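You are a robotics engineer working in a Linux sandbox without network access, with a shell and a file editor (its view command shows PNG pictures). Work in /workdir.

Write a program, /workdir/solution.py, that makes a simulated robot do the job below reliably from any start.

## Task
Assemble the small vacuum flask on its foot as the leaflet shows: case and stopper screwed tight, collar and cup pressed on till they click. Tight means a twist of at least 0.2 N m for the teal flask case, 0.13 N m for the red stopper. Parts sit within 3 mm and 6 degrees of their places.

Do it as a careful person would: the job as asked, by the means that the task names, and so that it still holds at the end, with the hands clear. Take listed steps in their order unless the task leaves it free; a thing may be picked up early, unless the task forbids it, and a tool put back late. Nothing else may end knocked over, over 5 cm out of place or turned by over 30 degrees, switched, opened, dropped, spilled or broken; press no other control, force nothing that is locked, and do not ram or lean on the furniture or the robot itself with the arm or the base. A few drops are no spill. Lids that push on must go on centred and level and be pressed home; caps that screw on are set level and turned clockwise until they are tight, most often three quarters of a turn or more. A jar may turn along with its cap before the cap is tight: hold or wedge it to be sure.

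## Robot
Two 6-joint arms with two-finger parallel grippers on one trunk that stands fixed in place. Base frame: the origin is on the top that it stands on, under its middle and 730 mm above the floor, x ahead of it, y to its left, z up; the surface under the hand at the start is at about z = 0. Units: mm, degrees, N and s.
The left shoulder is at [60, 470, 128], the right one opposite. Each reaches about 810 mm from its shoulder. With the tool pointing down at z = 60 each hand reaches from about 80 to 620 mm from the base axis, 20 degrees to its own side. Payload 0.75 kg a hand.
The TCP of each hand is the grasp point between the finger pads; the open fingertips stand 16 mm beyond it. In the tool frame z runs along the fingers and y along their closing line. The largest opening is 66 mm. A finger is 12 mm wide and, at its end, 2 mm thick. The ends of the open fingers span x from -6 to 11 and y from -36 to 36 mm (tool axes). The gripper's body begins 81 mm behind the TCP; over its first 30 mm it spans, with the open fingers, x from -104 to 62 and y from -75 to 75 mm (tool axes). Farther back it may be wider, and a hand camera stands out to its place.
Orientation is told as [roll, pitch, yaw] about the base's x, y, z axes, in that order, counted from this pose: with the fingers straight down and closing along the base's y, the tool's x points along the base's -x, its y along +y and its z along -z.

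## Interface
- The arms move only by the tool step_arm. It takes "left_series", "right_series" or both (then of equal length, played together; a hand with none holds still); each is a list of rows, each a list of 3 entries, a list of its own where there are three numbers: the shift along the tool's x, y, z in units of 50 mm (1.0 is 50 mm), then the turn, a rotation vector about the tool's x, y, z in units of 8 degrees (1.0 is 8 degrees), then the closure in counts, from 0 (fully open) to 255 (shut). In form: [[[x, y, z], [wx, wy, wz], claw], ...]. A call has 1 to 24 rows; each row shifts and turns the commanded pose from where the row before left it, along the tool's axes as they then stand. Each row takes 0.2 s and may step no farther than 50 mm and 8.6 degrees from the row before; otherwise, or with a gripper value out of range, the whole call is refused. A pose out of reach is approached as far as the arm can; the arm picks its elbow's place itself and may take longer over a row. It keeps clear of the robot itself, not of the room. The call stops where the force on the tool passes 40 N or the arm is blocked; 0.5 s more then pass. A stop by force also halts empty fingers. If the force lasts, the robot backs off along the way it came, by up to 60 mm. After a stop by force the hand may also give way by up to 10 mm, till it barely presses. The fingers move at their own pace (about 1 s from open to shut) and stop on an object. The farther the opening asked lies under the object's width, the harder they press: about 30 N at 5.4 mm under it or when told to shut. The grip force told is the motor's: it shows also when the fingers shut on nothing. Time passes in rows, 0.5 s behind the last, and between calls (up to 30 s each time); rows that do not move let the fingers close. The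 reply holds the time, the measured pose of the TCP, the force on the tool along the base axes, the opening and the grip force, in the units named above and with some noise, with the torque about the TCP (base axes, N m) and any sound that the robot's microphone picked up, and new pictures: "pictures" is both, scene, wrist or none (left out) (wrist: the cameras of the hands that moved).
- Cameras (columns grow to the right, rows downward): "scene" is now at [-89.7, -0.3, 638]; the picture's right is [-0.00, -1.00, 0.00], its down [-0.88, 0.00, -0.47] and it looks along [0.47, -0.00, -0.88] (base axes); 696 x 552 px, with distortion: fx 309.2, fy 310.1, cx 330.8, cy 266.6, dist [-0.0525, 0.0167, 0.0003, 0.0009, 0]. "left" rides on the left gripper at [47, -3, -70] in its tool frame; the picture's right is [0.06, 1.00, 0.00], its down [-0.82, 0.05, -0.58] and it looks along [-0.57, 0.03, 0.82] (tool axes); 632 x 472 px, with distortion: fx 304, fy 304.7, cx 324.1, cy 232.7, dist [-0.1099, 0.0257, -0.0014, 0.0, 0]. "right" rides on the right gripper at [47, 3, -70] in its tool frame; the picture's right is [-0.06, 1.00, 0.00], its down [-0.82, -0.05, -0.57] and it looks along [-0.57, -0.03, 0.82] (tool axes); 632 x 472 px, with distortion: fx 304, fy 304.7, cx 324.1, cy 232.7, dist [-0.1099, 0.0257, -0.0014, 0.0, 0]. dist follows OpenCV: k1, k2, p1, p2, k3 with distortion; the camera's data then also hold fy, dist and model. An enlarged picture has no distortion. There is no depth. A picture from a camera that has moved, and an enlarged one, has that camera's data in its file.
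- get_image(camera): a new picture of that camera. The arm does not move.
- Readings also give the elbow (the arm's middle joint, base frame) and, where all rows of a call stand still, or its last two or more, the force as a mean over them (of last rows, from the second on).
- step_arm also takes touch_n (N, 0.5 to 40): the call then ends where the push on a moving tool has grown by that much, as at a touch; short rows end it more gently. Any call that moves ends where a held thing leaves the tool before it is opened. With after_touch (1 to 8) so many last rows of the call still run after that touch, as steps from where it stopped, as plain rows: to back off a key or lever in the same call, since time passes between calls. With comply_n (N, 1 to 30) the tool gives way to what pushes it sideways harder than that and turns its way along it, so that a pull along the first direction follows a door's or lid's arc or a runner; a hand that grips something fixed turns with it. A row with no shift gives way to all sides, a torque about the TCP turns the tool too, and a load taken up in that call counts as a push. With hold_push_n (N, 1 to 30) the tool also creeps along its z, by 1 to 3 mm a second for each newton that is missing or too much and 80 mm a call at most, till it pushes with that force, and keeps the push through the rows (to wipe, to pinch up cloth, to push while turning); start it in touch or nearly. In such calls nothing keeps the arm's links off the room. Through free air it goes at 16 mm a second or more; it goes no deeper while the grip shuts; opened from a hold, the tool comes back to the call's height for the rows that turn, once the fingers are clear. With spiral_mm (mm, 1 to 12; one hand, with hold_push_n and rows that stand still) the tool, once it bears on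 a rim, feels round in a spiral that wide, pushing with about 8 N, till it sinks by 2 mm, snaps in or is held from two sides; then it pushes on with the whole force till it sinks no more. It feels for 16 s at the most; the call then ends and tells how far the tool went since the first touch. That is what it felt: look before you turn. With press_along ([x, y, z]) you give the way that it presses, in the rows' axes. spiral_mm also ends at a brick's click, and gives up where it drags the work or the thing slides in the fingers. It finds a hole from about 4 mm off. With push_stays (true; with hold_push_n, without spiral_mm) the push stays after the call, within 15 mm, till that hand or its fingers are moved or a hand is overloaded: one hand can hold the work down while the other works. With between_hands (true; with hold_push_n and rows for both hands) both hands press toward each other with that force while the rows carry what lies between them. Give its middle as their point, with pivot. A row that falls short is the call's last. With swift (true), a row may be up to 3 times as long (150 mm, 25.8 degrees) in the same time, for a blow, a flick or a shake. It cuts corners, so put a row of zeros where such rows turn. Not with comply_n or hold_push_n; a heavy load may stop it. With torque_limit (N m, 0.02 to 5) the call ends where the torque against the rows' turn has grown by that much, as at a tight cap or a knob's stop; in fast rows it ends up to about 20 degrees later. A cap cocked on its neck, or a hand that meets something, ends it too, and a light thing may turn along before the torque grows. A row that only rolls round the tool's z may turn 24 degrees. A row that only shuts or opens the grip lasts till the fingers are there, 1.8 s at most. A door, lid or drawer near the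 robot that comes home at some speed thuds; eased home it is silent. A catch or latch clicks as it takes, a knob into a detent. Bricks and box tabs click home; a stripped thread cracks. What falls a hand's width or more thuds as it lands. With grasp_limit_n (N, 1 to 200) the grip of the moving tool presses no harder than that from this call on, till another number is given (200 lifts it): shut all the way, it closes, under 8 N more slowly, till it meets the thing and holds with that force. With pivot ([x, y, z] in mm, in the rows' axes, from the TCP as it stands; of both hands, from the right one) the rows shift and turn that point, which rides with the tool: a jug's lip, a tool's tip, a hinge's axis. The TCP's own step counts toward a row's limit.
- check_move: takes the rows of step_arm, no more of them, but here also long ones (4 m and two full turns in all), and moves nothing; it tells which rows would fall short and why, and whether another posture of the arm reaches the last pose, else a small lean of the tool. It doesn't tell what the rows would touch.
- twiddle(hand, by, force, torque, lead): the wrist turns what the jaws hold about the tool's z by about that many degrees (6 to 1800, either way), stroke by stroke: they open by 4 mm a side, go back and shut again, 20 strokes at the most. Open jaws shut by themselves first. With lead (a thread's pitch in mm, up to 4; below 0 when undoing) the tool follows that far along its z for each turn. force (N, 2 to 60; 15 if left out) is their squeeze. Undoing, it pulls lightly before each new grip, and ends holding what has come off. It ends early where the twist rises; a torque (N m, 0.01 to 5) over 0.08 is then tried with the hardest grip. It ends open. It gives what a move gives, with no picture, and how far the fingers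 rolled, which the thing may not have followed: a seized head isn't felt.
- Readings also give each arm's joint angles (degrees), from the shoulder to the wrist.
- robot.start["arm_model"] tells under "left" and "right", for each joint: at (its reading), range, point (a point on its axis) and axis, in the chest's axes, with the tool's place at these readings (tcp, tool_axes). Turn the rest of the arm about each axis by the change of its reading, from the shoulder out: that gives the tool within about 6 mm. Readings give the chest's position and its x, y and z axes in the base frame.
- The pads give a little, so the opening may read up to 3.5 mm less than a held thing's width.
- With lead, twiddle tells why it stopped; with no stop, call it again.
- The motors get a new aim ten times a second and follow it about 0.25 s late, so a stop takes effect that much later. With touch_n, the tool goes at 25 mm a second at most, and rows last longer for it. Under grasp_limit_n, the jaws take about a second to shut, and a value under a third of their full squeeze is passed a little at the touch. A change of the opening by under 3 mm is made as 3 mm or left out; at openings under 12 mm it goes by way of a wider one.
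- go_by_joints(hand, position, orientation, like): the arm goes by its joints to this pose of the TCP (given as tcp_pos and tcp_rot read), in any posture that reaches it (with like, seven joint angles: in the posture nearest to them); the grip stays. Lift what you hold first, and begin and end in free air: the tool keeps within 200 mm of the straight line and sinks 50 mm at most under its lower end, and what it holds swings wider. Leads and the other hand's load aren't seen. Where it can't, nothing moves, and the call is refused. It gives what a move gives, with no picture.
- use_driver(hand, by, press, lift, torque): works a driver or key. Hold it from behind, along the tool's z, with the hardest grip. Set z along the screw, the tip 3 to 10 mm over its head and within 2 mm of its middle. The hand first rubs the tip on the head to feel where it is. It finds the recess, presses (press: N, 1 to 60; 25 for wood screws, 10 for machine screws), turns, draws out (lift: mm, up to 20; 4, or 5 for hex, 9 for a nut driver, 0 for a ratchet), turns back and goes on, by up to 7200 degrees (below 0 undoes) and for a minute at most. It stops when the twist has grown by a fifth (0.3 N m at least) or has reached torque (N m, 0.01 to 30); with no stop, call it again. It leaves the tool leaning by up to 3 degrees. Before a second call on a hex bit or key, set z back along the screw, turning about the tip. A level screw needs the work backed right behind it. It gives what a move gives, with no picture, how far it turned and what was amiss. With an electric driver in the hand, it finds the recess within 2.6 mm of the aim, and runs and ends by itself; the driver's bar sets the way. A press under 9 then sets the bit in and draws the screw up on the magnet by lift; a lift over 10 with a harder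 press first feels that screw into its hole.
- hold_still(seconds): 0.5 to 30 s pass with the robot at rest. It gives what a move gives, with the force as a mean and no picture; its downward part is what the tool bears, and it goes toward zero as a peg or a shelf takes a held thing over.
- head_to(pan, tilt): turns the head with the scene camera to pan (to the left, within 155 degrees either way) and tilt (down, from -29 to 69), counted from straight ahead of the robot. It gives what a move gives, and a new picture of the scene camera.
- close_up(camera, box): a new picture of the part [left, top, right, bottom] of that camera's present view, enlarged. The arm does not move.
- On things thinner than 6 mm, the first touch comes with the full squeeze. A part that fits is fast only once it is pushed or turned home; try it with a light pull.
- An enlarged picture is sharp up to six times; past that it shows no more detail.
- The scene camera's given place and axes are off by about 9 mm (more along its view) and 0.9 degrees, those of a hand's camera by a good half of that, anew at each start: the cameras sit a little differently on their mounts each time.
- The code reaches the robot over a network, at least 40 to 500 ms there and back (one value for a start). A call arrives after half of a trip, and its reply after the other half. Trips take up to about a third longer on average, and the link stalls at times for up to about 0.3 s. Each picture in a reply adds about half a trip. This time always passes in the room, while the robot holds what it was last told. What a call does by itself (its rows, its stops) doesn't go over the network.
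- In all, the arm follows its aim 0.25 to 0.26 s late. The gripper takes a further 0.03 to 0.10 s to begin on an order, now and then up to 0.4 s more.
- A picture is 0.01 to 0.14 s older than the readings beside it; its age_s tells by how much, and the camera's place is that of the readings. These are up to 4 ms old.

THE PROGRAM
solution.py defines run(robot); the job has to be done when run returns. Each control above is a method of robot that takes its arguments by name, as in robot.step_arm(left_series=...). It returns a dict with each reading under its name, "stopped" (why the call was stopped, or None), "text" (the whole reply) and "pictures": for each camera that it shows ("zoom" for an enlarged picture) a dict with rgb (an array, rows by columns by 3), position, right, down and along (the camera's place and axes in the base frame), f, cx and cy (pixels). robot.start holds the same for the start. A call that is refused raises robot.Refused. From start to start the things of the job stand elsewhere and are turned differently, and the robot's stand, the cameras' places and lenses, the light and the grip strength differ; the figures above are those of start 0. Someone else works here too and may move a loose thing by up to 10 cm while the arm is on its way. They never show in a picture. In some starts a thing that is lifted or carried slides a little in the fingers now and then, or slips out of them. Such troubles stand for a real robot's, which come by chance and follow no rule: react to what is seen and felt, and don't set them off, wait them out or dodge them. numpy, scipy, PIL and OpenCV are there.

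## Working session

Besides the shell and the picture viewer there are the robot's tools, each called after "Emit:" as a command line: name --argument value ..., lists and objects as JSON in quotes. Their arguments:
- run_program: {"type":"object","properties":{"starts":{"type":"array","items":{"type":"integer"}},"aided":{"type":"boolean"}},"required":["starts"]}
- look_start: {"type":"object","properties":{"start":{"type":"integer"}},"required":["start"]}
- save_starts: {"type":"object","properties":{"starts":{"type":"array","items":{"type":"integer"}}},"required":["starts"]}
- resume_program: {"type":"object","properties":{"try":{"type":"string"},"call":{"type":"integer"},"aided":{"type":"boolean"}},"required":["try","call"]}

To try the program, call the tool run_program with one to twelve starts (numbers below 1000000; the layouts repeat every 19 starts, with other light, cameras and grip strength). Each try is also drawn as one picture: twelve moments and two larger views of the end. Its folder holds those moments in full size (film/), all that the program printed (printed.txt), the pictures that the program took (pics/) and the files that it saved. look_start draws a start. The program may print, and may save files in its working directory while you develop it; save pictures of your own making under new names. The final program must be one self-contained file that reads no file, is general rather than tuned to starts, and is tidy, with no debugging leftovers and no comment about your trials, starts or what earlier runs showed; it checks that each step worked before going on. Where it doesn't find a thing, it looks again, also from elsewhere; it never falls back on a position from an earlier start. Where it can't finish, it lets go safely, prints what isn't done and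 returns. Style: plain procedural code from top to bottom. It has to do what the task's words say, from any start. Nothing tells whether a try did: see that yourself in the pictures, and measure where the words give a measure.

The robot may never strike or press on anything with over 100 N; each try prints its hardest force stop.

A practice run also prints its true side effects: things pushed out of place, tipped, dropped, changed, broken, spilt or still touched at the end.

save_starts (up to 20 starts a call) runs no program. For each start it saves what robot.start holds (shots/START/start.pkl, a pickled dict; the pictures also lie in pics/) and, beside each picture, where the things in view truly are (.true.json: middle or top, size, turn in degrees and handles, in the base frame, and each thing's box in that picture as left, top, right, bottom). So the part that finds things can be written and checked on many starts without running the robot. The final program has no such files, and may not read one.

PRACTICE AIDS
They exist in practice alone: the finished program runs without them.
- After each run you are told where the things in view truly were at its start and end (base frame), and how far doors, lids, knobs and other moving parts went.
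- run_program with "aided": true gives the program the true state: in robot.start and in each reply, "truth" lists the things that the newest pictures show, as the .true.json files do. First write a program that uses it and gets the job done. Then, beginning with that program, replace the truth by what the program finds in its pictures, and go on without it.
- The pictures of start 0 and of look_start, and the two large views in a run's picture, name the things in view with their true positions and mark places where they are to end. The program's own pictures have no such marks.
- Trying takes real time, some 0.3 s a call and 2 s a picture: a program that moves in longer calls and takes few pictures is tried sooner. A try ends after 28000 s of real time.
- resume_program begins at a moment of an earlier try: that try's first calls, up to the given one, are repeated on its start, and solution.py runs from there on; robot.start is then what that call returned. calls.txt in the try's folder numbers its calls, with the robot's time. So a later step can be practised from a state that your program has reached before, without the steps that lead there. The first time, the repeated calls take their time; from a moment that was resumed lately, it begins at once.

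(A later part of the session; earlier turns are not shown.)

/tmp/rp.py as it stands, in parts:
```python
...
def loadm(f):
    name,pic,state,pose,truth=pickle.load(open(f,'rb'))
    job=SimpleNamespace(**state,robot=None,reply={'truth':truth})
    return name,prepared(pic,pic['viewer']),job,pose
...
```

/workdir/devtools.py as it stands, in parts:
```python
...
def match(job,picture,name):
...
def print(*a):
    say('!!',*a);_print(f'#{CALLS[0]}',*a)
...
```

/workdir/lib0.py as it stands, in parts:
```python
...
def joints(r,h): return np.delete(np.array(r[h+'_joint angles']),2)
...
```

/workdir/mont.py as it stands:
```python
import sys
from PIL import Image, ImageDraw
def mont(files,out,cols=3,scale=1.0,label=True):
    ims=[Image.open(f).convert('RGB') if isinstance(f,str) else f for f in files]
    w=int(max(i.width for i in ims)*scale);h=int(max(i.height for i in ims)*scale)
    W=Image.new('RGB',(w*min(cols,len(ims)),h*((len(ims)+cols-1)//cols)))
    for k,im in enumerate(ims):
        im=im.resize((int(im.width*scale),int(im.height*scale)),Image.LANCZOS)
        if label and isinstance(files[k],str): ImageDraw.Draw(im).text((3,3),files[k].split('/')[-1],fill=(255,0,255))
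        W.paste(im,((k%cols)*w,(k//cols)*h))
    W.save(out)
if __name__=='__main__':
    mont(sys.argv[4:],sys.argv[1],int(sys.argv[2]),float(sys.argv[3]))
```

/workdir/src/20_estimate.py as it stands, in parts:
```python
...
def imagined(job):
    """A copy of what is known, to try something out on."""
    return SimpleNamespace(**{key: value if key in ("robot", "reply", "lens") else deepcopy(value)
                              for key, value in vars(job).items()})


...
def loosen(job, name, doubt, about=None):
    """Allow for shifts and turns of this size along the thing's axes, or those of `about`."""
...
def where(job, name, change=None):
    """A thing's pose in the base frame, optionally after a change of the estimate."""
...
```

```bash
cd /workdir && cat src/70_look.py src/80_steps.py
```

```text
# ---------------------------------------------------------------- looking

def find_fingers(job, hand):
    """Learn how the camera sits on a hand from where it sees the open fingers."""
    job.lens[hand] = prepared(job.robot.start["pictures"][hand], hand + " camera")
    measure(job, job.lens[hand], hand)


def aim_head(job):
    """Turn the scene camera to the table, and divide its view of the work area in four."""
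    picture = act(job, "head_to", pan=0, tilt=63)["pictures"]["scene"]
    put(job, "scene camera", None, camera_pose(picture), [7, 7, 10, 1, 1, 1])
    pixels = project(picture, apply(inv(camera_pose(picture)), table_grid(40)))
    pixels = np.clip(pixels, 0, np.array(picture["rgb"].shape[1::-1]) - 1)
    low, size = pixels.min(0), np.ptp(pixels, axis=0)
    job.tiles = [np.r_[low + size * corner, low + size * np.add(corner, 0.52)]
                 for corner in product((0, 0.48), repeat=2)]


def overview(job, focus=750):
    """One sharp picture of the work area, put together from enlarged parts."""
    tiles = [enlarged(job, "scene", box) for box in job.tiles]
    spans = [(np.array([(0, 0), tile["rgb"].shape[1::-1]]) - [tile["cx"], tile["cy"]]) / tile["f"]
             for tile in tiles]
    low, high = np.min(spans, (0, 1)) * focus, np.max(spans, (0, 1)) * focus
    width, height = (high - low).astype(int)
    rgb = np.zeros((height, width, 3), np.uint8)
    for tile in tiles:
        k = focus / tile["f"]
        shift = np.array([(k, 0, -low[0] - k * tile["cx"]), (0, k, -low[1] - k * tile["cy"])])
        cv2.warpAffine(tile["rgb"], shift, (width, height), rgb, borderMode=cv2.BORDER_TRANSPARENT)
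    return prepared(dict(rgb=rgb, f=focus, cx=-low[0], cy=-low[1]), "scene camera")


def survey(job):
    """See from the head whether the stack still stands, and where the loose things are."""
    picture = overview(job)
    while job.done and not (track(job, picture, job.done[-1], [2, 2, 1, 1, 1, 0])
                            or seen_closely(job, job.done[-1])):
        print(f"The {job.done[-1]} has left its place.")
        forget(job, job.done.pop())
    wanted = [name for name in COLOUR if name not in job.pose]
    for part in PARTS:
        if part in job.pose and part not in job.done:
            put_on_table(job, part, where(job, part), 3, 3)
            if not measure(job, picture, part):
                wanted.append(part)
    search(job, picture, wanted)


def observe(job, hand, names):
    """Take a picture with a hand's camera and measure these things. Gives those it showed."""
    picture = photograph(job, hand)
    seen = []
    for name in names:
        if job.parent[name] == hand:
            found = track(job, picture, name, [3, 1, 3, 3, 8, 3], frame(PAD / 2))
        elif name == "foot":
            found = measure(job, picture, name)
        else:
            found = track(job, picture, name, [3, 3, 0.5, 1, 1, 2], frame(middle(name, where(job, name))))
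        if found:
            seen.append(name)
    return seen


def viewing(point, tilt, heading, distance):
    """The pose of a tool whose camera sees the point between the fingers from this far."""
    return frame(point) @ leaning(tilt, heading) @ frame((0.375 * distance - 47, 0, 70 - 0.927 * distance))


def views_of(job, hand, point, distance):
    """The poses from which a hand can view a point with room to spare, the easiest first."""
    room = surroundings(job, hand)
    tools = [viewing(point, tilt, heading, distance)
             for tilt in (20, -10, -35, -65) for heading in range(0, 360, 20)]
    costs = np.array([awkwardness(job, hand, tool, room, 30) for tool in tools])
    return [tools[i] for i in costs.argsort() if costs[i] < np.inf]


def seen_closely(job, name):
    """Whether a hand's camera shows a thing where it is believed to be."""
    for hand in HANDS:
        for tool in views_of(job, hand, apply(where(job, name), (0, 0, HEIGHT[name])), 170)[:1]:
            travel(job, hand, tool)
            seen = observe(job, hand, [name])
            park(job, hand)
            if seen:
                return True
    return False


def hunt(job, name):
    """Search the table with the hands' cameras for a thing that the head does not see."""
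    for x, y in product((400, 250, 80), (0, 200, -200, 400, -400)):
        hand = HANDS[y < 0 or y == 0 and x == 250]
        for tool in views_of(job, hand, (x, y, 0), 380)[:1]:
            set_jaws(job, hand, 66)
            travel(job, hand, tool)
            search(job, photograph(job, hand), [name])
            park(job, hand)
        if name in job.pose:
            return
    raise RuntimeError(f"the {name} is nowhere to be seen")


def calibrate(job, hand):
    """Learn an arm's errors by viewing the plate from postures that differ much."""
    visited = []

    def novelty(tool):
        joints = joints_for(hand, tool)
        return min([norm((joints - other) * [3, 3, 3, 1, 1, 0.5]) for other in visited], default=0)

    for distance in (330, 200, 200, 200, 200, 200):
        views = views_of(job, hand, middle("foot", where(job, "foot")), distance)
        if views:
            travel(job, hand, max(views, key=novelty))
            if observe(job, hand, ["foot"]):
                visited.append(job.joints[hand])
    park(job, hand)
    require(len(visited) > 2, f"the {hand} camera did not make out the plate")
    job.calibrated.append(hand)


def showing(job, hand, tool, name):
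    """How much of a thing's upper end the hand's camera would see from a pose of the tool."""
    viewer = hand + " camera"
    trial = copy(job)
    trial.joints = {**job.joints, hand: reading_for(job, hand, tool)}
    points, _ = visible_edges(trial, viewer, name)
    points = points[points[:, 2] > HEIGHT[name] - 25]
    pose = inv(where(trial, viewer)) @ where(trial, name)
    return in_picture(job.lens[hand], pose, points, 15).sum()


def peek(job, hand, tool, name):
    """Go to a pose near this one from which the camera sees a thing past the hand's load."""
    room = surroundings(job, hand)
    best = 0, None
    for shift in product(range(-90, 91, 30), range(-90, 91, 30), (15, 40, 70)):
        view = frame(shift) @ tool
        worth = np.exp(-norm(shift) / 150)
        if worth * 250 > best[0] and awkwardness(job, hand, view, room, 8) < np.inf:
            worth *= showing(job, hand, view, name)
            if worth > best[0]:
                best = worth, view
    if best[1] is not None:
        travel(job, hand, best[1])


# ---------------------------------------------------------------- taking and placing

def approach(job, grasp, far):
    """Bring the open fingers round a part, looking at it twice on the way."""
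    hand, part = grasp.hand, grasp.part

    def tool():
        return spun(where(job, part), grasp.turn) @ grasp.tool

    def look():
        if not observe(job, hand, [part]):
            job.failed.append((part, hand, grasp.tilt))
            if not on_stack(job, part, where(job, part)):
                forget(job, part)
            raise RuntimeError(f"the {part} is not where it was")

    set_jaws(job, hand, grasp.opening)
    travel(job, hand, backed(tool(), far))
    loosen(job, part, [2, 2, 0, 0, 0, 1], frame(middle(part, where(job, part))))
    look()
    settle(job, hand, backed(tool(), far - 22), within=2.5)
    look()
    slide_to(job, hand, lifted(tool(), 1.5))
    settle(job, hand, tool(), within=1.2)


def pick(job, grasp):
    """Take a part from where it rests and lift it."""
    hand, part = grasp.hand, grasp.part
    approach(job, grasp, stand_off(part))
    set_jaws(job, hand, 0, grasp_limit_n=SQUEEZE[part])
    job.held_width = job.opening[hand]
    require(0.7 * grasp.width < job.held_width < grasp.width + 3, f"the fingers missed the {part}")
    up = rise(job, part, where(job, part))
    held = inv(where(job, hand)) @ spun(where(job, part), grasp.turn)
    held[1, 3] -= apply(held, grasp.tool[:3, 3])[1]
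    put(job, part, hand, held, [0.5, 0.5, 0.4, 1, 1, 1.5], frame(PAD / 2))
    observe(job, hand, [part])
    slide_to(job, hand, lifted(where(job, hand), up))
    require(observe(job, hand, [part]), f"the {part} sits badly in the fingers")


def release(job, hand, opening):
    """Let go of what a hand holds, and draw the fingers back from it."""
    part = load_of(job, hand)
    if part:
        put(job, part, None, where(job, part), [1, 1, 1, 1.5, 1.5, 0.1])
    set_jaws(job, hand, opening)
    slide_to(job, hand, backed(where(job, hand), 45))


def turn_at(job, grasp, goal):
    """The turn about its axis with which the held part is best set down at a goal, if any."""
    room = room_at(job, grasp.hand, grasp.part, goal)
    room.opening = grasp.opening
    return best_turn(job, grasp.hand, goal, inv(job.pose[grasp.part]), room, 45,
                     rise(job, grasp.part, goal))[1]


def lower(job, hand, part, goal, height, within):
    """Lower a held part to this height over a goal, or till it bears. Gives the height left."""

    def left():
        return where(job, part)[2, 3] - goal[2, 3]

    stalls = 0
    for _ in range(30):
        if left() < height + 0.7 or stalls == 2 or push(job, hand) > 9:
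            break
        if not stalls and left() > SEAT[part][2] + 3:
            centre(job, hand, job.pose[part][:3, 3], goal[:3, 3], within)
        before = left()
        sink(job, hand, np.clip((before - height) / 4, np.clip(before - height, 1.5, 3), 12))
        stalls = stalls + 1 if before - left() < 1 and push(job, hand) > 2.5 else 0
    return left()


def lay_out(job, grasp, places):
    """Set a held part down at the first of these places on the table that the hand reaches."""
    hand, part = grasp.hand, grasp.part
    for place in places:
        turn = turn_at(job, grasp, place)
        if turn is not None:
            tool = spun(place, turn) @ inv(job.pose[part])
            travel(job, hand, lifted(tool, 30))
            observe(job, hand, [part])
            lower(job, hand, part, place, -1, 10)
            release(job, hand, grasp.opening)
            put_on_table(job, part, place, 4, 4)
            return
    raise RuntimeError(f"there is no place to put the {part} down")


def insert(job, grasp):
    """Bring a held part into its seat and let go of it."""
    hand, part = grasp.hand, grasp.part
    _, _, loose, free = SEAT[part]
    turn = turn_at(job, grasp, seat_of(job, part))
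    require(turn is not None, f"the {part} can't be brought to its seat as it is held")

    def tool(height):
        return lifted(spun(seat_of(job, part), turn) @ inv(job.pose[part]), height)

    def look():
        seen = observe(job, hand, [part, "foot", *job.done[-2:]])
        require(part in seen, f"the {part} sits badly in the fingers")
        return seen

    def down(height, within):
        return lower(job, hand, part, seat_of(job, part), height, within)

    top = ["foot", *job.done][-1]
    for _ in range(3):
        peek(job, hand, tool(free + 5), top)
        require({"foot", *job.done[-2:]} & set(look()), f"the {top} is not where it was")
        travel(job, hand, tool(free + 20))
        settle(job, hand, tool(free + 13), job.pose[part][:3, 3], 2.5)
        down(free + 5, 1.2)
        look()
        if angle(where(job, part)[:3, 2], (0, 0, 1)) > 2.5:
            settle(job, hand, tool(free + 8), job.pose[part][:3, 3], 2.5)
        down(free + 1.5, 0.8)
        centre(job, hand, job.pose[part][:3, 3], seat_of(job, part)[:3, 3], 0.5 if HEIGHT[part] < 100 else 1)
        if part == "case" and down(110, 1.5) < 115:
            look()
            slide_to(job, hand, tool(25), 8)
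            look()
        if down(loose - 1, 1.2) < loose + 5.5:
            release(job, hand, grasp.opening)
            inspect(job, hand, part, loose)
            return
        slide_to(job, hand, lifted(where(job, hand), rise(job, part, where(job, part))))
    raise RuntimeError(f"the {part} does not go into its seat")


def is_seated(job, part, height):
    """Whether a part is level, centred and no higher than this over its seat."""
    pose = where(job, part)
    x, y, z = (pose - seat_of(job, part))[:3, 3]
    return np.hypot(x, y) < 2.5 and z < height + 2.8 and angle(pose[:3, 2], (0, 0, 1)) < 4.5


def inspect(job, hand, part, height):
    """See that a part which was let go of rests in its seat, at about this height."""
    under = SEAT[part][0]
    picture = photograph(job, hand)
    measure(job, picture, "foot")
    expected = inv(where(job, under)) @ lifted(seat_of(job, part), height)
    put(job, part, under, expected, [0.7, 0.7, 1.2, 1, 1, 0.1])
    if not track(job, picture, part, [3, 3, 4, 8, 8, 0], frame(middle(part, where(job, part)))):
        require(seen_closely(job, part), f"the {part} is not in its seat")
    require(is_seated(job, part, height), f"the {part} sits askew")


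# ---------------------------------------------------------------- making fast

# For the screwed parts: the jaws' opening, their squeeze, and the twist (N m) to end at.
SCREWED = {"case": (62, 28, 0.3), "stopper": (55, 22, 0.18)}
# For the pressed parts: the opening at which both fingertips stand on them.
PRESSED = {"collar": 36, "cup": 20}


def turn_down(job, hand, by, pace, torque):
    """Turn what the fingers hold clockwise under a light push. True where the twist ended it."""
    for _ in range(0, by, 20 * pace):
        send_rows(job, hand, [np.array([0, 0, 0, 0, 0, pace])] * 20, hold_push_n=3, torque_limit=torque)
        if job.reply["stopped"]:
            return "torque" in job.reply["stopped"]
    return False


def tighten(job, part):
    """Screw a part down, stroke by stroke, till its twist stops the wrist."""
    opening, squeeze, torque = SCREWED[part]
    grasp = from_above(job, part, 11, opening)
    hand = grasp.hand
    park(job, HANDS[hand == "left"])
    approach(job, grasp, 50)
    for _ in range(7):
        joints = job.joints[hand]
        follow(job, hand, joint_path(hand, joints, np.r_[joints[:5], -160 * JOINT_SIGN[hand][5]], 35))
        loosen(job, part, [0.5, 0.5, 3, 0.3, 0.3, 0])
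        observe(job, hand, ["foot", part])
        axes = where(job, hand)
        heading = np.degrees(np.arctan2(-axes[0, 1], axes[1, 1]))
        settle(job, hand, frame(where(job, part)[:3, 3], (0, 0, heading)) @ grasp.tool, within=1.2)
        set_jaws(job, hand, 0, grasp_limit_n=squeeze)
        require(job.opening[hand] > opening - 25, f"the fingers missed the {part}")
        tight = turn_down(job, hand, 300, 5, torque)
        if tight and part == "stopper": TEST(job,hand,part,torque)
        else: tight = tight and turn_down(job, hand, 10, 1, torque)
        take_aim(job, hand)
        set_jaws(job, hand, opening)
        if tight:
            break
    release(job, hand, opening)
    require(tight, f"the {part} does not get tight")
    inspect(job, hand, part, 0)


def press_home(job, part):
    """Press on a part with both fingertips, harder and harder, till it clicks."""
    grasp = from_above(job, part, -4, PRESSED[part])
    hand = grasp.hand
    park(job, HANDS[hand == "left"])
    approach(job, grasp, 45)
    for force in (8, 16, 23, 30):
        send_rows(job, hand, [np.zeros(6)] * 10, hold_push_n=force)
        if "snap" in job.heard:
            break
    take_aim(job, hand)
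    slide_to(job, hand, backed(where(job, hand), 10))
    release(job, hand, 60)
    require("snap" in job.heard, f"the {part} did not click")
    inspect(job, hand, part, 0)


# ---------------------------------------------------------------- the job

def mount(job, part):
    """Take one step toward having a part home on the stack, and note it when it is."""
    if not is_seated(job, part, SEAT[part][2]):
        job.grasp, place = plan_move(job, part)
        job.heard = ""
        pick(job, job.grasp)
        if place is not None:
            lay_out(job, job.grasp, [place, *spare_places(job, part)])
            return
        insert(job, job.grasp)
    elif not seen_closely(job, part):
        forget(job, part)
        raise RuntimeError(f"the {part} is not in its seat")
    if part in SCREWED:
        tighten(job, part)
    if part in PRESSED:
        press_home(job, part)
    job.done.append(part)


def clear_hands(job):
    """Put down what is held, open what is shut, and take both hands out of the way."""
    for hand in HANDS:
        part = load_of(job, hand)
        if part:
            pose = where(job, part)
            if on_stack(job, part, pose):
                slide_to(job, hand, lifted(where(job, hand), rise(job, part, pose)))
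            lay_out(job, job.grasp, spare_places(job, part))
        elif job.claw[hand] == 255 and job.opening[hand] > 3:
            release(job, hand, job.opening[hand] + 12)
        park(job, hand)


def run(robot):
    job = new_job(robot)
    for hand in HANDS:
        find_fingers(job, hand)
    aim_head(job)
    troubles = 0
    for _ in range(40):
        try:
            clear_hands(job)
            if troubles > 12:
                break
            survey(job)
            if len(job.done) == len(PARTS):
                print("The flask is assembled.")
                return
            if "foot" not in job.pose:
                hunt(job, "foot")
            for hand in HANDS:
                if hand not in job.calibrated:
                    calibrate(job, hand)
            part = PARTS[len(job.done)]
            if part not in job.pose:
                hunt(job, part)
            mount(job, part)
        except (RuntimeError, robot.Refused) as trouble:
            print(f"Trouble: {trouble}.")
            troubles += 1
    print("Not done: " + ", ".join(PARTS[len(job.done):]) + ".")
```

```bash
cd /workdir && cat devtools.py /tmp/p4.py /tmp/v.sh /tmp/rp.py; grep -h "TQ" runs/028_start1/dev.txt | head -40; grep -h "TQ" runs/028_start2/dev.txt | head -40
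```

```text
# ======== development only
import pickle,time as _time
np.set_printoptions(precision=2,suppress=True,linewidth=200)
TRUE={'cushion':'black liner cushion','liner':'silvered glass liner','ring':'orange shoulder ring','seal':'white mouth seal','case':'teal flask case','collar':'cream pouring collar','stopper':'red stopper','cup':'cream cup','foot':'flask foot'}
def say(*a):
    with open('dev.txt','a') as f: print(*a,file=f)
def truth_of(reply,name):
    t=reply.get('truth') or []
    if isinstance(t,dict): t=t.get('things',t)
    for x in t:
        if x['name']==TRUE.get(name,name): return x
def overlay(job,picture,name,fit,tag):
    im=cv2.resize(picture['rgb'],None,fx=2,fy=2,interpolation=cv2.INTER_CUBIC)
    poses={o:where(job,o) for o in (*HANDS,*job.pose)}
    for pose,col in((poses[name],(255,0,255)),(fit.pose,(0,255,0))):
        poses[name]=pose;P,T=visible_edges(job,picture['viewer'],name,poses)
        for u in project(picture,apply(inv(poses[picture['viewer']])@pose,P)):
            if abs(u).max()<5000: cv2.circle(im,(int(round(u[0]*2+.5)),int(round(u[1]*2+.5))),1,col,-1)
    if not picture['viewer'].startswith('scene'): im=np.ascontiguousarray(im[::-1,::-1])
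    cv2.putText(im,tag,(10,30),0,.9,(255,255,0),2);return im
def state_of(job):
    d={k:v for k,v in vars(job).items() if k not in('robot','reply')}
    d['lens']={h:{k:v for k,v in p.items() if k not in('rgb','smooth','ridges')} for h,p in d.get('lens',{}).items()};return d
_measure=measure;_match=match;LOUD=[0];COUNT=[0];CALLS=[0]
def match(job,picture,name):
    fit=_match(job,picture,name)
    if not LOUD[0] or picture['viewer'].startswith('scene') and picture['f']==750: return fit
    COUNT[0]+=1
    tag=f"{COUNT[0]:03d}@{CALLS[0]} {picture['viewer'][:5]} {name} share {fit.share:.2f} n {fit.count} surprise {fit.surprise:.1f}"
    t=truth_of(job.reply,name);tr=''
    if t and name in HEIGHT: tr=f"est-true {middle(name,fit.pose)-t['centre']} tilt {angle(fit.pose[:3,2],(0,0,1)):.1f}/{t['tilt']}"
    if fit.count==0: return fit
    say('   ',tag,'step',fit.step,'sd',np.sqrt(fit.before.diagonal()[:3]),tr)
    if SAVE:
        cv2.imwrite(f'm{COUNT[0]:03d}_{name}.jpg',overlay(job,picture,name,fit,tag)[...,::-1],[cv2.IMWRITE_JPEG_QUALITY,80])
        pickle.dump((name,{k:v for k,v in picture.items() if k not in('smooth','ridges')},state_of(job),fit.pose,job.reply.get('truth')),open(f'm{COUNT[0]:03d}_{name}.pkl','wb'))
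    return fit
SAVE=True
def measure(job,picture,name):
    LOUD[0]=1;r=_measure(job,picture,name);LOUD[0]=0;return r
def held_at(job,h):
    for n in PARTS:
        if job.parent.get(n)==h and 'foot' in job.pose and norm(where(job,n)[:2,3]-where(job,'foot')[:2,3])<15 and SEAT[n][0] in job.pose:
            return f"seat+{(where(job,n)-seat_of(job,n))[:3,3].round(1)} {angle(where(job,n)[:3,2],(0,0,1)):.1f}deg"
    return where(job,h)[:3,3].round(1)
_act=act;_enl=enlarged
def enlarged(job,camera,box):
    CALLS[0]+=1;return _enl(job,camera,box)
def act(job,control,**k):
    try: r=_act(job,control,**k)
    except job.robot.Refused as e:
        say('REFUSED',control,e);raise
    CALLS[0]+=1
    if 'pictures' not in k or r['stopped']:
        h=k.get('hand') or ('left' if 'left_series' in k else 'right')
        opts={a:(len(b) if a.endswith('series') else b) for a,b in k.items() if a not in('position','orientation','like','hand')}
        extra=[l for l in r['text'].split('\n') if not l.startswith(('left_','right_','time_s','chest','head pan','left joints allow','right joints allow')) and l.strip()]
        say(f"  #{CALLS[0]} {r['time_s']:.1f}s {control} {h[0]} {opts} at {held_at(job,h)} F {r[h+'_ft_force']} open {r[h+'_opening']} grip {r[h+'_grip_force']}",r['stopped'] or '',' | '.join(extra)[:400])
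    return r
def _traced(name):
    f=globals()[name]
    def g(job,*a,**k):
        say(f'> {name}',*[x for x in a if isinstance(x,(str,int,float,list))]);t=_time.process_time()
        r=f(job,*a,**k)
        say(f'< {name}',({k:v for k,v in vars(r[0]).items() if k!='tool'},None if r[1] is None else r[1][:3,3]) if name=='plan_move' else r,f'cpu {_time.process_time()-t:.1f}')
        if name in SNAP: pickle.dump(state_of(job),open(f'state{CALLS[0]:03d}.pkl','wb'))
        return r
    globals()[name]=g
SNAP=('survey',)
for _n in('survey','calibrate','plan_move','pick','tighten','press_home','mount','lower','lay_out','insert','inspect','hunt','seen_closely'):
    if _n in globals(): _traced(_n)
def resumed(robot):
    import base64,zlib
    job=SimpleNamespace(**pickle.loads(zlib.decompress(base64.b64decode(STATE))),robot=robot,reply=robot.start);CALLS[0]=STATE_CALL
    return job
def tr(job,hand,part):
    r=job.reply;t=[truth_of(r,n) for n in(part,'foot')]
    say('     j6',job.joints[hand][5].round(1),'tcp',where(job,hand)[:3,3].round(1),'tilt',angle(where(job,hand)[:3,2],(0,0,-1)).round(1),'F',r[hand+'_ft_force'],'T',r[hand+'_torque'],[(x['centre'],x['yaw'],x['tilt']) for x in t if x],r['stopped'] or '')

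_print=print
def say(*a):
    with open('dev.txt','a') as f: _print(*a,file=f)
def print(*a):
    say('!!',*a);_print(f'#{CALLS[0]}',*a)
_is_seated=is_seated
def is_seated(job,part,height):
    r=_is_seated(job,part,height);t=truth_of(job.reply,part)
    if on_stack(job,part,where(job,part)): say('SEATED',part,height,r,(where(job,part)-seat_of(job,part))[:3,3].round(1),round(angle(where(job,part)[:3,2],(0,0,1)),1),t and (t['centre'],t['tilt']))
    return r
def TEST(job,hand,part,torque):
    def t():
        r=job.reply;say('  TQ j6',job.joints[hand][5].round(1),'Fz',r[hand+'_ft_force'][2],'Tz',r[hand+'_torque'][2],[(x['yaw']) for x in [truth_of(r,n) for n in('stopper','collar','case')] if x])
    take_aim(job,hand);photograph(job,hand);t()
    for k in range(16):
        send_rows(job,hand,[np.array([0,0,0,0,0,1])]);t()
    for k in range(12):
        send_rows(job,hand,[np.array([0,0,0,0,0,-1])]);t()
    for k in range(16):
        send_rows(job,hand,[np.array([0,0,0,0,0,1])]);t()
#!/bin/sh
# v.sh run from-pattern [n]
awk -v p="$2" 'index($0,p){f=1} f' /workdir/runs/$1/dev.txt | head -${3:-80} | sed "s/step_arm //; s/'\(left\|right\)_series': //; s/ step \[[^]]*\] sd \[[^]]*\]//; s/  */ /g" | cut -c1-${4:-190}
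import sys,glob,pickle; sys.path.insert(0,'/workdir')
import core
from core import *
from mont import mont
from PIL import Image
np.set_printoptions(precision=2,suppress=True,linewidth=200)
exec(open('/workdir/devtools.py').read().split('_match=match')[0])
def loadm(f):
    name,pic,state,pose,truth=pickle.load(open(f,'rb'))
    job=SimpleNamespace(**state,robot=None,reply={'truth':truth})
    return name,prepared(pic,pic['viewer']),job,pose
def crop(job,pic,name,fit,tag='',size=440):
    im=overlay(job,pic,name,fit,'');c=project(pic,apply(inv(where(job,pic['viewer']))@fit.pose,(0,0,HEIGHT.get(name,0)/2)))*2
    if not pic['viewer'].startswith('scene'): c=np.array(im.shape[1::-1])-c
    im=Image.fromarray(im).crop(tuple(np.r_[c-size/2,c+size/2].astype(int)))
    from PIL import ImageDraw;ImageDraw.Draw(im).text((3,3),tag,fill=(255,255,0));return im
  TQ j6 27.9 Fz -0.6 Tz -0.06 [8.0, -99.0, -119.0]
  TQ j6 28.6 Fz -0.5 Tz 0.07 [7.0, -100.0, -120.0]
  TQ j6 29.6 Fz 0.6 Tz 0.07 [6.0, -101.0, -120.0]
  TQ j6 30.2 Fz -2.2 Tz 0.11 [6.0, -101.0, -120.0]
  TQ j6 31.4 Fz -1.2 Tz 0.1 [5.0, -102.0, -120.0]
  TQ j6 32.4 Fz -2.1 Tz 0.1 [4.0, -103.0, -120.0]
  TQ j6 33.3 Fz -1.4 Tz 0.09 [3.0, -104.0, -120.0]
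  TQ j6 34.3 Fz -1.4 Tz 0.08 [2.0, -105.0, -120.0]
  TQ j6 35.2 Fz -1.0 Tz 0.09 [1.0, -106.0, -120.0]
  TQ j6 36.2 Fz -0.5 Tz 0.06 [0.0, -107.0, -120.0]
  TQ j6 37.2 Fz -0.1 Tz 0.12 [-1.0, -108.0, -120.0]
  TQ j6 38.4 Fz -0.4 Tz 0.12 [-2.0, -109.0, -120.0]
  TQ j6 39.5 Fz -0.5 Tz 0.08 [-3.0, -111.0, -120.0]
  TQ j6 40.5 Fz -0.1 Tz 0.07 [-4.0, -111.0, -120.0]
  TQ j6 41.4 Fz -1.2 Tz 0.09 [-5.0, -112.0, -120.0]
  TQ j6 42.4 Fz 0.3 Tz 0.09 [-6.0, -113.0, -120.0]
  TQ j6 43.3 Fz 0.4 Tz 0.15 [-7.0, -114.0, -120.0]
  TQ j6 43.2 Fz 0.2 Tz 0.07 [-7.0, -114.0, -120.0]
  TQ j6 42.6 Fz 5.7 Tz -0.04 [-7.0, -114.0, -120.0]
  TQ j6 41.1 Fz -2.1 Tz -0.02 [-5.0, -112.0, -118.0]
  TQ j6 40.4 Fz -0.2 Tz -0.01 [-4.0, -111.0, -117.0]
  TQ j6 39.6 Fz -2.4 Tz -0.01 [-4.0, -111.0, -117.0]
  TQ j6 38.8 Fz 0.0 Tz -0.07 [-3.0, -110.0, -116.0]
  TQ j6 37.8 Fz -3.6 Tz -0.11 [-2.0, -109.0, -116.0]
  TQ j6 36.7 Fz -3.3 Tz -0.12 [-1.0, -108.0, -116.0]
  TQ j6 35.6 Fz -1.9 Tz -0.13 [1.0, -107.0, -116.0]
  TQ j6 34.9 Fz 0.4 Tz -0.13 [1.0, -106.0, -116.0]
  TQ j6 33.7 Fz -2.7 Tz -0.07 [2.0, -105.0, -116.0]
  TQ j6 32.7 Fz -2.0 Tz -0.13 [3.0, -104.0, -116.0]
  TQ j6 32.9 Fz -0.1 Tz 0.0 [3.0, -104.0, -116.0]
  TQ j6 33.8 Fz -1.2 Tz 0.01 [2.0, -105.0, -117.0]
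  TQ j6 34.9 Fz 0.2 Tz 0.01 [1.0, -106.0, -118.0]
  TQ j6 35.8 Fz -0.5 Tz 0.0 [0.0, -107.0, -119.0]
  TQ j6 36.6 Fz -0.7 Tz 0.06 [0.0, -108.0, -120.0]
  TQ j6 37.7 Fz 0.8 Tz 0.12 [-2.0, -109.0, -120.0]
  TQ j6 38.6 Fz -0.4 Tz 0.1 [-2.0, -110.0, -120.0]
  TQ j6 39.6 Fz 0.2 Tz 0.13 [-3.0, -110.0, -120.0]
  TQ j6 40.6 Fz -0.7 Tz 0.14 [-4.0, -111.0, -120.0]
  TQ j6 41.6 Fz -0.2 Tz 0.08 [-5.0, -112.0, -120.0]
  TQ j6 42.5 Fz 0.2 Tz 0.09 [-6.0, -113.0, -120.0]
  TQ j6 -52.7 Fz -2.9 Tz 0.0 [104.0, -58.0, -106.0]
  TQ j6 -53.6 Fz -3.9 Tz 0.02 [103.0, -59.0, -107.0]
  TQ j6 -54.4 Fz -4.7 Tz 0.13 [102.0, -59.0, -108.0]
  TQ j6 -55.5 Fz -4.1 Tz 0.07 [101.0, -60.0, -108.0]
  TQ j6 -56.6 Fz -3.1 Tz 0.11 [100.0, -61.0, -108.0]
  TQ j6 -57.6 Fz -3.6 Tz 0.1 [99.0, -63.0, -108.0]
  TQ j6 -58.6 Fz -3.4 Tz 0.08 [98.0, -64.0, -108.0]
  TQ j6 -59.5 Fz -0.9 Tz 0.09 [97.0, -65.0, -108.0]
  TQ j6 -60.7 Fz -1.6 Tz 0.09 [96.0, -66.0, -108.0]
  TQ j6 -61.4 Fz -1.0 Tz 0.11 [95.0, -66.0, -108.0]
  TQ j6 -62.6 Fz -3.6 Tz 0.06 [94.0, -68.0, -108.0]
  TQ j6 -63.7 Fz -2.7 Tz 0.09 [93.0, -69.0, -108.0]
  TQ j6 -64.7 Fz -4.1 Tz 0.09 [92.0, -70.0, -108.0]
  TQ j6 -65.3 Fz -1.1 Tz 0.11 [91.0, -70.0, -108.0]
  TQ j6 -66.4 Fz -2.7 Tz 0.13 [90.0, -71.0, -108.0]
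  TQ j6 -67.2 Fz -2.5 Tz 0.09 [89.0, -72.0, -108.0]
  TQ j6 -68.4 Fz -3.0 Tz 0.1 [88.0, -73.0, -108.0]
  TQ j6 -68.4 Fz 6.2 Tz 0.08 [88.0, -73.0, -108.0]
  TQ j6 -67.5 Fz -2.2 Tz -0.04 [89.0, -72.0, -107.0]
  TQ j6 -66.1 Fz -0.9 Tz -0.03 [90.0, -71.0, -106.0]
  TQ j6 -65.0 Fz -4.9 Tz -0.06 [91.0, -70.0, -105.0]
  TQ j6 -64.4 Fz -1.0 Tz -0.06 [92.0, -69.0, -104.0]
  TQ j6 -63.7 Fz -1.8 Tz -0.1 [93.0, -69.0, -104.0]
  TQ j6 -62.6 Fz -5.8 Tz -0.08 [94.0, -68.0, -104.0]
  TQ j6 -61.5 Fz -5.6 Tz -0.09 [95.0, -67.0, -104.0]
  TQ j6 -60.4 Fz -5.2 Tz -0.1 [96.0, -66.0, -104.0]
  TQ j6 -59.7 Fz -4.2 Tz -0.12 [97.0, -65.0, -104.0]
  TQ j6 -58.5 Fz -5.3 Tz -0.11 [98.0, -64.0, -104.0]
  TQ j6 -57.5 Fz 0.1 Tz -0.1 [99.0, -63.0, -104.0]
  TQ j6 -57.8 Fz -3.9 Tz -0.03 [99.0, -63.0, -104.0]
  TQ j6 -58.7 Fz -3.3 Tz 0.02 [98.0, -64.0, -105.0]
  TQ j6 -59.8 Fz -3.3 Tz -0.01 [97.0, -65.0, -106.0]
  TQ j6 -60.6 Fz -2.7 Tz 0.04 [96.0, -66.0, -107.0]
  TQ j6 -61.5 Fz -1.0 Tz 0.12 [95.0, -66.0, -108.0]
  TQ j6 -62.5 Fz -2.8 Tz 0.12 [94.0, -67.0, -108.0]
  TQ j6 -63.5 Fz -3.8 Tz 0.11 [93.0, -69.0, -108.0]
  TQ j6 -64.6 Fz -0.9 Tz 0.11 [92.0, -70.0, -108.0]
  TQ j6 -65.3 Fz -3.6 Tz 0.1 [91.0, -70.0, -108.0]
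  TQ j6 -66.5 Fz -3.4 Tz 0.12 [90.0, -71.0, -108.0]
  TQ j6 -67.3 Fz -2.8 Tz 0.11 [89.0, -72.0, -108.0]
```

```bash
cd /workdir && head -60 runs/028_start0/dev.txt | cut -c1-220; ls runs/028_start0 | head -40
```

```text
    001@0 left  left share 1.00 n 148 surprise 1.8 step [-3.8   2.17 -4.51  0.47 -0.19 -0.45] sd [4.57 4.59 4.54] 
    002@0 right right share 1.00 n 148 surprise 2.1 step [-2.57 -0.07  6.2   0.57  0.07 -0.67] sd [4.57 4.59 4.54] 
  #1 1.5s head_to r {'pan': 0, 'tilt': 63} at [277.8 -87.1 267.3] F [-1.1, -2.0, -1.6] open 66.0 grip 0.0  
  #2 2.6s go_by_joints l {} at [374.8 262.9 241.5] F [-1.5, 0.4, -2.3] open 66.0 grip 0.0  
  #3 5.2s step_arm l {'left_series': 9} at [252.3 470.7 280.7] F [2.4, 0.0, 1.6] open 66.0 grip 0.0  
  #4 6.2s go_by_joints r {} at [278.1 -86.3 267.7] F [1.6, 2.6, 2.1] open 66.0 grip 0.1  
  #5 10.0s step_arm r {'right_series': 15} at [ 251.8 -469.   279.3] F [2.6, -0.2, 1.4] open 66.0 grip 0.0  
> survey
< survey None cpu 3.1
> calibrate left
  #10 18.5s step_arm l {'left_series': 15} at [271.6 199.6 210.5] F [-1.6, 1.1, -1.5] open 66.0 grip 0.0  
    003@11 left  foot share 0.81 n 447 surprise 3.4 step [ 24.13   0.76 -27.43   3.77  -4.51  -2.87] sd [28.62 26.05 25.27] est-true [ 16.39  18.28 -30.2 ] tilt 5.9/0
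  #12 23.8s step_arm l {'left_series': 15} at [305.2  25.9 111.3] F [-3.9, 6.4, -1.1] open 66.0 grip 0.0  
    004@13 left  foot share 0.37 n 426 surprise 3.8 step [ 3.79 -7.82  7.09 -2.27 -0.81  0.04] sd [2.6 2.9 4.3] est-true [-2.83  9.85  4.37] tilt 2.4/0
  #14 26.1s step_arm l {'left_series': 1} at [305.3  24.1 111.3] F [-3.1, 6.4, -1.3] open 66.0 grip 0.1  
    005@15 left  foot share 0.38 n 424 surprise 3.6 step [ 3.25 -7.72  6.53 -2.24 -0.76  0.06] sd [2.63 2.93 4.32] est-true [-3.37  9.94  3.81] tilt 2.4/0
  #16 28.3s step_arm l {'left_series': 1} at [305.3  24.2 115. ] F [-3.4, 5.6, -1.1] open 66.0 grip 0.0  
    006@17 left  foot share 0.38 n 425 surprise 3.6 step [ 3.75 -7.65  6.69 -2.22 -0.76  0.03] sd [2.61 2.97 4.32] est-true [-2.86 10.    3.97] tilt 2.3/0
  #18 30.6s step_arm l {'left_series': 1} at [305.6  23.7 114.5] F [3.5, -5.8, 0.5] open 66.0 grip 0.0  
    007@19 left  foot share 0.41 n 425 surprise 3.5 step [ 3.26 -7.84  5.72 -2.23 -0.67  0.05] sd [2.62 2.96 4.32] est-true [-3.33  9.82  3.  ] tilt 2.3/0
  #20 32.8s step_arm l {'left_series': 1} at [305.   24.4 110.6] F [3.5, -6.1, 0.7] open 66.0 grip 0.1  
    008@21 left  foot share 0.38 n 424 surprise 3.6 step [ 3.3  -7.91  6.59 -2.25 -0.9   0.07] sd [2.62 2.92 4.31] est-true [-3.34  9.75  3.87] tilt 2.4/0
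  #22 39.6s step_arm l {'left_series': 24} at [289.6 439.3 287. ] F [2.2, 0.2, 2.5] open 66.0 grip 0.1  
  #23 41.0s step_arm l {'left_series': 3} at [251.2 470.2 280.5] F [1.8, -0.3, 2.3] open 66.0 grip 0.1  
!! Trouble: the left camera did not make out the plate.
> survey
< survey None cpu 0.4
> calibrate left
  #28 46.8s step_arm l {'left_series': 15} at [271.3 197.2 210.4] F [-1.2, 2.0, -0.2] open 66.0 grip 0.0  
    009@29 left  foot share 0.82 n 443 surprise 2.1 step [-0.53 -2.44  1.19  0.04 -0.05  0.04] sd [1.33 1.81 1.82] est-true [-6.99 14.67 -1.51] tilt 0.1/0
  #30 51.6s step_arm l {'left_series': 14} at [304.9  25.3 111.6] F [-4.0, 4.8, -0.2] open 66.0 grip 0.0  
    010@31 left  foot share 0.32 n 425 surprise 2.0 step [ 3.41 -0.18  3.18 -1.04  0.36 -0.31] sd [2.09 2.48 3.51] est-true [-2.96 17.16  0.48] tilt 1.1/0
  #32 53.8s step_arm l {'left_series': 1} at [305.   25.  111.6] F [-3.6, 6.2, -0.9] open 66.0 grip 0.1  
    011@33 left  foot share 0.40 n 424 surprise 3.7 step [ 4.53 -6.02  4.47 -2.24 -0.54 -0.12] sd [2.09 2.52 3.53] est-true [-2.02 11.61  1.75] tilt 2.3/0
  #34 56.1s step_arm l {'left_series': 1} at [304.6  23.9 112.8] F [0.4, -2.1, 1.4] open 66.0 grip 0.1  
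    012@35 left  foot share 0.30 n 432 surprise 2.3 step [ 3.84 -1.02  3.01 -1.18  0.33 -0.35] sd [2.1  2.52 3.53] est-true [-2.53 16.36  0.3 ] tilt 1.2/0
  #36 58.4s step_arm l {'left_series': 1} at [305.1  24.7 111.1] F [3.9, -6.3, 0.9] open 66.0 grip 0.0  
    013@37 left  foot share 0.35 n 424 surprise 3.3 step [ 3.17 -6.07  5.66 -1.68 -1.04  0.1 ] sd [2.08 2.49 3.52] est-true [-3.5  11.41  2.94] tilt 2.0/0
  #38 60.6s step_arm l {'left_series': 1} at [305.3  24.9 112. ] F [-2.2, 4.1, -1.5] open 66.0 grip 0.1  
    014@39 left  foot share 0.38 n 425 surprise 3.1 step [ 2.74 -6.2   4.77 -1.66 -0.99  0.09] sd [2.08 2.5  3.52] est-true [-3.92 11.28  2.06] tilt 1.9/0
  #40 67.4s step_arm l {'left_series': 24} at [289.4 439.9 286.6] F [2.5, -0.8, 1.1] open 66.0 grip 0.1  
  #41 68.8s step_arm l {'left_series': 3} at [251.6 468.8 279.7] F [1.6, 0.2, 0.9] open 66.0 grip 0.1  
!! Trouble: the left camera did not make out the plate.
> survey
< survey None cpu 0.4
> calibrate left
  #46 74.5s step_arm l {'left_series': 15} at [270.9 198.6 211.1] F [-1.6, 1.8, 0.0] open 66.0 grip 0.0  
    015@47 left  foot share 0.81 n 443 surprise 1.0 step [-0.21 -0.84  0.55  0.06 -0.   -0.01] sd [1.14 1.5  1.46] est-true [-6.67 16.24 -2.16] tilt 0.1/0
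  #48 79.5s step_arm l {'left_series': 14} at [305.6  24.9 110.4] F [-2.8, 5.7, -0.4] open 66.0 grip 0.1  
    016@49 left  foot share 0.40 n 425 surprise 4.0 step [ 5.13 -5.82  4.14 -2.3  -0.53 -0.17] sd [1.9  2.3  3.25] est-true [-1.42 11.81  1.43] tilt 2.3/0
  #50 81.7s step_arm l {'left_series': 1} at [305.   24.5 111.7] F [-3.8, 6.2, -1.9] open 66.0 grip 0.2  
    017@51 left  foot share 0.38 n 424 surprise 4.0 step [ 5.1  -5.9   4.22 -2.26 -0.54 -0.15] sd [1.91 2.32 3.26] est-true [-1.45 11.72  1.5 ] tilt 2.3/0
  #52 83.9s step_arm l {'left_series': 1} at [305.   24.8 113.2] F [-3.7, 5.6, -1.2] open 66.0 grip 0.0  
    018@53 left  foot share 0.32 n 425 surprise 2.3 step [ 3.96  0.09  2.14 -0.87  0.37 -0.31] sd [1.9  2.33 3.26] est-true [-2.41 17.39 -0.57] tilt 0.9/0
  #54 86.2s step_arm l {'left_series': 1} at [304.5  24.5 108.3] F [3.7, -6.3, 0.8] open 66.0 grip 0.0  
    019@55 left  foot share 0.41 n 424 surprise 4.0 step [ 5.21 -5.75  4.15 -2.28 -0.56 -0.16] sd [1.91 2.29 3.26] est-true [-1.35 11.87  1.43] tilt 2.3/0
  #56 88.4s step_arm l {'left_series': 1} at [305.1  24.6 111.3] F [3.2, -4.2, -0.2] open 66.0 grip 0.0  
    020@57 left  foot share 0.34 n 425 surprise 3.2 step [ 2.91 -5.94  3.79 -1.68 -0.89  0.03] sd [1.91 2.31 3.25] est-true [-3.72 11.53  1.08] tilt 1.9/0
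  #58 95.2s step_arm l {'left_series': 24} at [289.1 440.3 285.3] F [2.0, -0.1, 1.2] open 66.0 grip 0.0  
  #59 96.5s step_arm l {'left_series': 3} at [250.7 469.1 279.6] F [2.0, -1.7, 2.8] open 66.0 grip 0.0  
calls.txt
dev.txt
film
film.png
m001_left.jpg
m001_left.pkl
m002_right.jpg
m002_right.pkl
m003_foot.jpg
m003_foot.pkl
m004_foot.jpg
m004_foot.pkl
m005_foot.jpg
m005_foot.pkl
m006_foot.jpg
m006_foot.pkl
m007_foot.jpg
m007_foot.pkl
m008_foot.jpg
m008_foot.pkl
m009_foot.jpg
m009_foot.pkl
m010_foot.jpg
m010_foot.pkl
m011_foot.jpg
m011_foot.pkl
m012_foot.jpg
m012_foot.pkl
m013_foot.jpg
m013_foot.pkl
m014_foot.jpg
m014_foot.pkl
m015_foot.jpg
m015_foot.pkl
m016_foot.jpg
m016_foot.pkl
m017_foot.jpg
m017_foot.pkl
m018_foot.jpg
m018_foot.pkl
```

```bash
cd /workdir && python3 mont.py /tmp/a.png 2 0.6 runs/028_start0/m003_foot.jpg runs/028_start0/m004_foot.jpg runs/028_start0/m009_foot.jpg runs/028_start0/m011_foot.jpg; cat runs/028_start1/printed.txt | head -20; ls runs/028_start1 | grep -v "^m[0-9]"
```

```text
#346 Trouble: neither hand reaches the collar from above.
#516 Trouble: the cup slipped out of the fingers.
#573 Trouble: neither hand reaches the cup from above.
#584 The stopper has left its place.
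#590 The collar has left its place.
Traceback (most recent call last):
  File "solution.py", line 1614, in run
    survey(job)
    ~~~~~~^^^^^
  File "solution.py", line 1695, in g
    r=f(job,*a,**k)
  File "solution.py", line 1236, in survey
    while job.done and not (track(job, picture, job.done[-1], [2, 2, 1, 1, 1, 0])
                            ~~~~~^^^^^^^^^^^^^^^^^^^^^^^^^^^^^^^^^^^^^^^^^^^^^^^^
  File "solution.py", line 581, in track
    if match(trial, picture, name).share > match(job, picture, name).share + 0.05:
calls.txt
dev.txt
film
film.png
pics
printed.txt
solution.py
state009.pkl
state080.pkl
state117.pkl
state164.pkl
state199.pkl
state310.pkl
state351.pkl
state374.pkl
state505.pkl
state524.pkl
```

View /tmp/a.png

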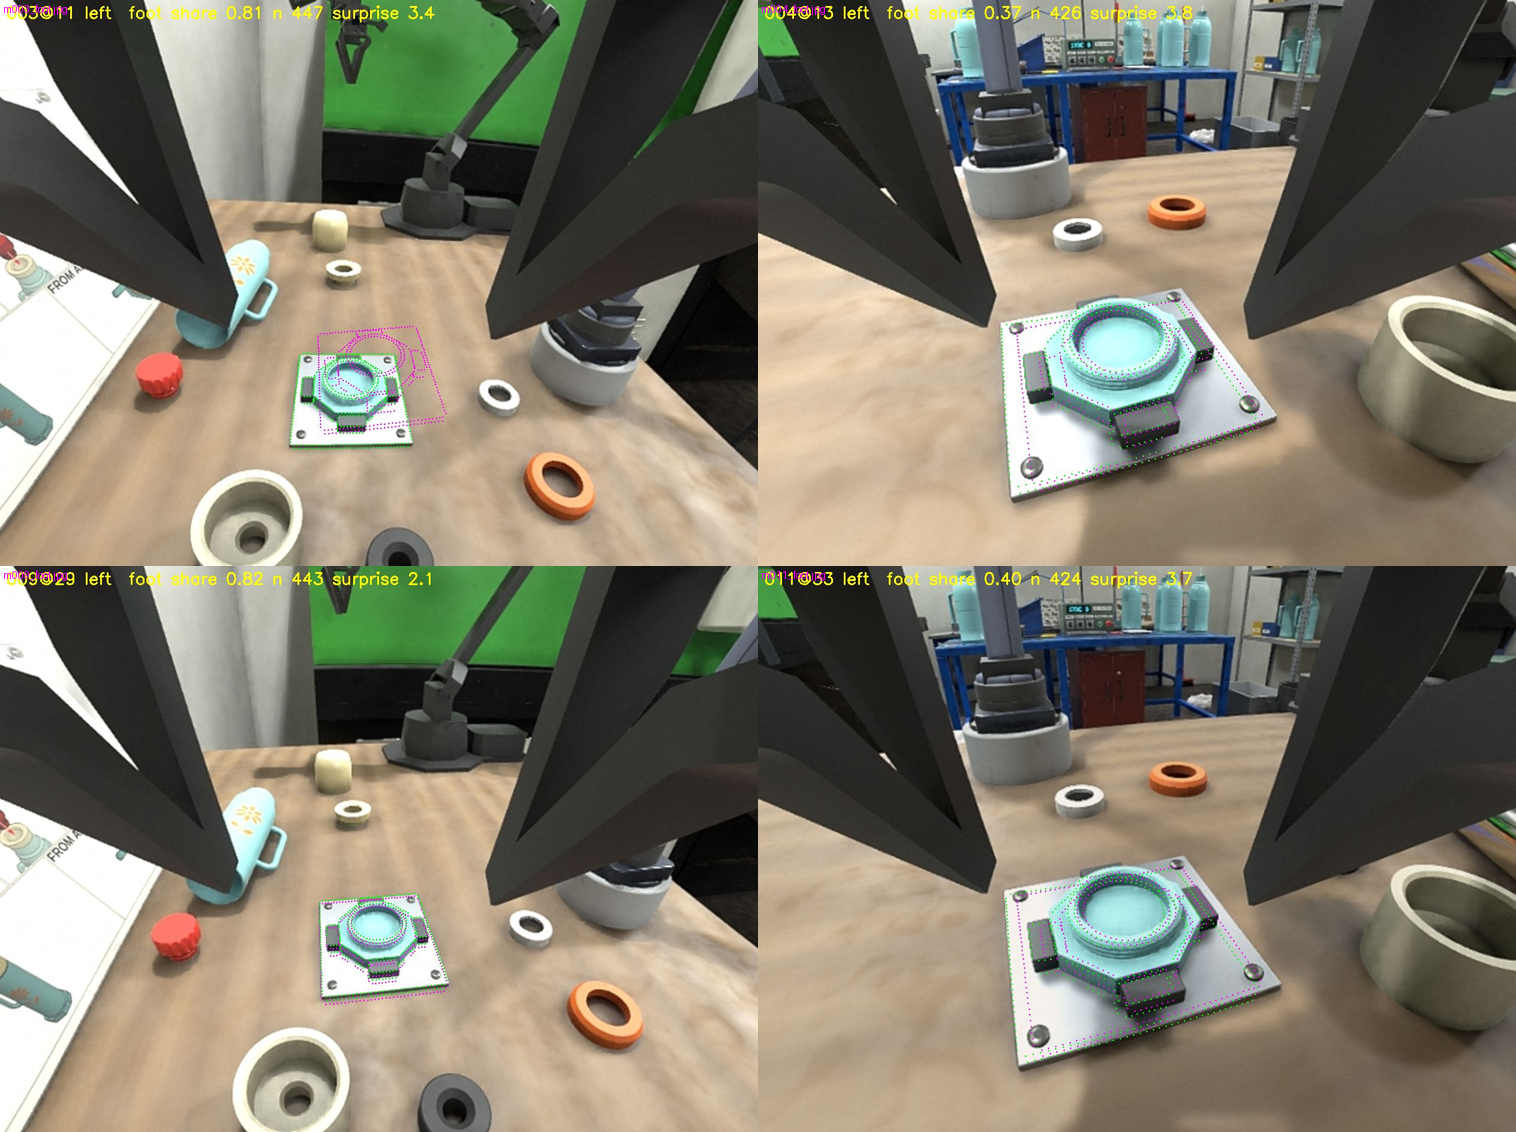

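```bash
cd /workdir && cat > /tmp/c1.py <<'E'
exec(open('/tmp/rp.py').read())
for f in ('m003','m004','m009','m010'):
    name,pic,job,pose=loadm(f'runs/028_start0/{f}_foot.pkl')
    print(f,'joints',job.joints['left'],'foot',where(job,'foot')[:3,3],[x['centre'] for x in job.reply['truth'] if x['name']=='flask foot'])
    print(' errors',job.errors['left'])
    fit0=match(job,pic,name)
    t=imagined(job);loosen(t,'foot',[12,12,12,3,3,3]);fit=match(t,pic,name)
    print(' share',fit0.share,fit.share,'step',fit.step,'sd',np.sqrt(fit0.before.diagonal()),'maha',np.sqrt(fit.step@inv(fit0.before)@fit.step))
E
python3 /tmp/c1.py; sed -n 8,16p runs/028_start0/calls.txt | cut -c1-300
```

```text
m003 joints [ 42.76 -11.13 108.04  17.53  72.53 -60.77] foot [243.33  48.25  -0.  ] [[250.0, 30.0, 16.0]]
 errors [ 0.   -0.    0.    0.   -0.   -0.    0.    0.45 -0.6   2.5   2.    0.    0.   -0.    0.    0.   -0.   -0.  ]
 share 0.8098434004474273 0.8356481481481481 step [ 24.19   1.67 -26.76   4.77  -4.77  -2.79] sd [28.62 26.05 25.27  3.76  3.81  2.9 ] maha 4.070496934984779
m004 joints [  59.66   50.27   39.19    6.93  105.43 -140.93] foot [243.53  47.13  -0.  ] [[250.0, 30.0, 16.0]]
 errors [-3.09 -3.82  1.88  5.65  2.81 -0.08  0.    0.34 -0.45  2.44  2.05  0.   -0.   -0.    0.    0.    0.   -0.  ]
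 share 0.36619718309859156 0.5199063231850117 step [ 6.7  -7.44 11.91 -0.42  1.87  0.8 ] sd [2.6  2.9  4.3  0.85 1.   0.46] maha 10.196304866899721
m009 joints [ 45.82  -7.14 106.14  12.28  69.02 -60.87] foot [243.54  47.13  -0.  ] [[250.0, 30.0, 16.0]]
 errors [-3.1  -3.82  1.88  5.65  2.81 -0.07  0.    0.34 -0.45  2.44  2.05  0.   -0.   -0.    0.    0.    0.   -0.  ]
 share 0.8171557562076749 0.8126410835214447 step [-0.47 -1.78  1.68  0.86 -0.32  0.06] sd [1.33 1.81 1.82 0.51 0.56 0.42] maha 3.234576314526479
m010 joints [  60.1    50.22   38.95    6.55  105.27 -140.62] foot [243.54  47.09  -0.  ] [[250.0, 30.0, 16.0]]
 errors [-3.51 -4.03  2.24  5.88  2.64 -0.61  0.    0.39 -0.42  2.07  2.09  0.   -0.    0.    0.   -0.    0.    0.  ]
 share 0.32235294117647056 0.5257009345794392 step [ 9.61 -5.19 13.74  0.93  1.55  0.17] sd [2.09 2.48 3.51 0.75 0.84 0.36] maha 15.415744552467453
8 11.1 s close_up
9 11.4 s close_up
10 18.5 s step_arm
11 19.4 s step_arm
12 23.8 s step_arm
13 24.8 s step_arm
14 26.1 s step_arm
15 27.1 s step_arm
16 28.3 s step_arm
```

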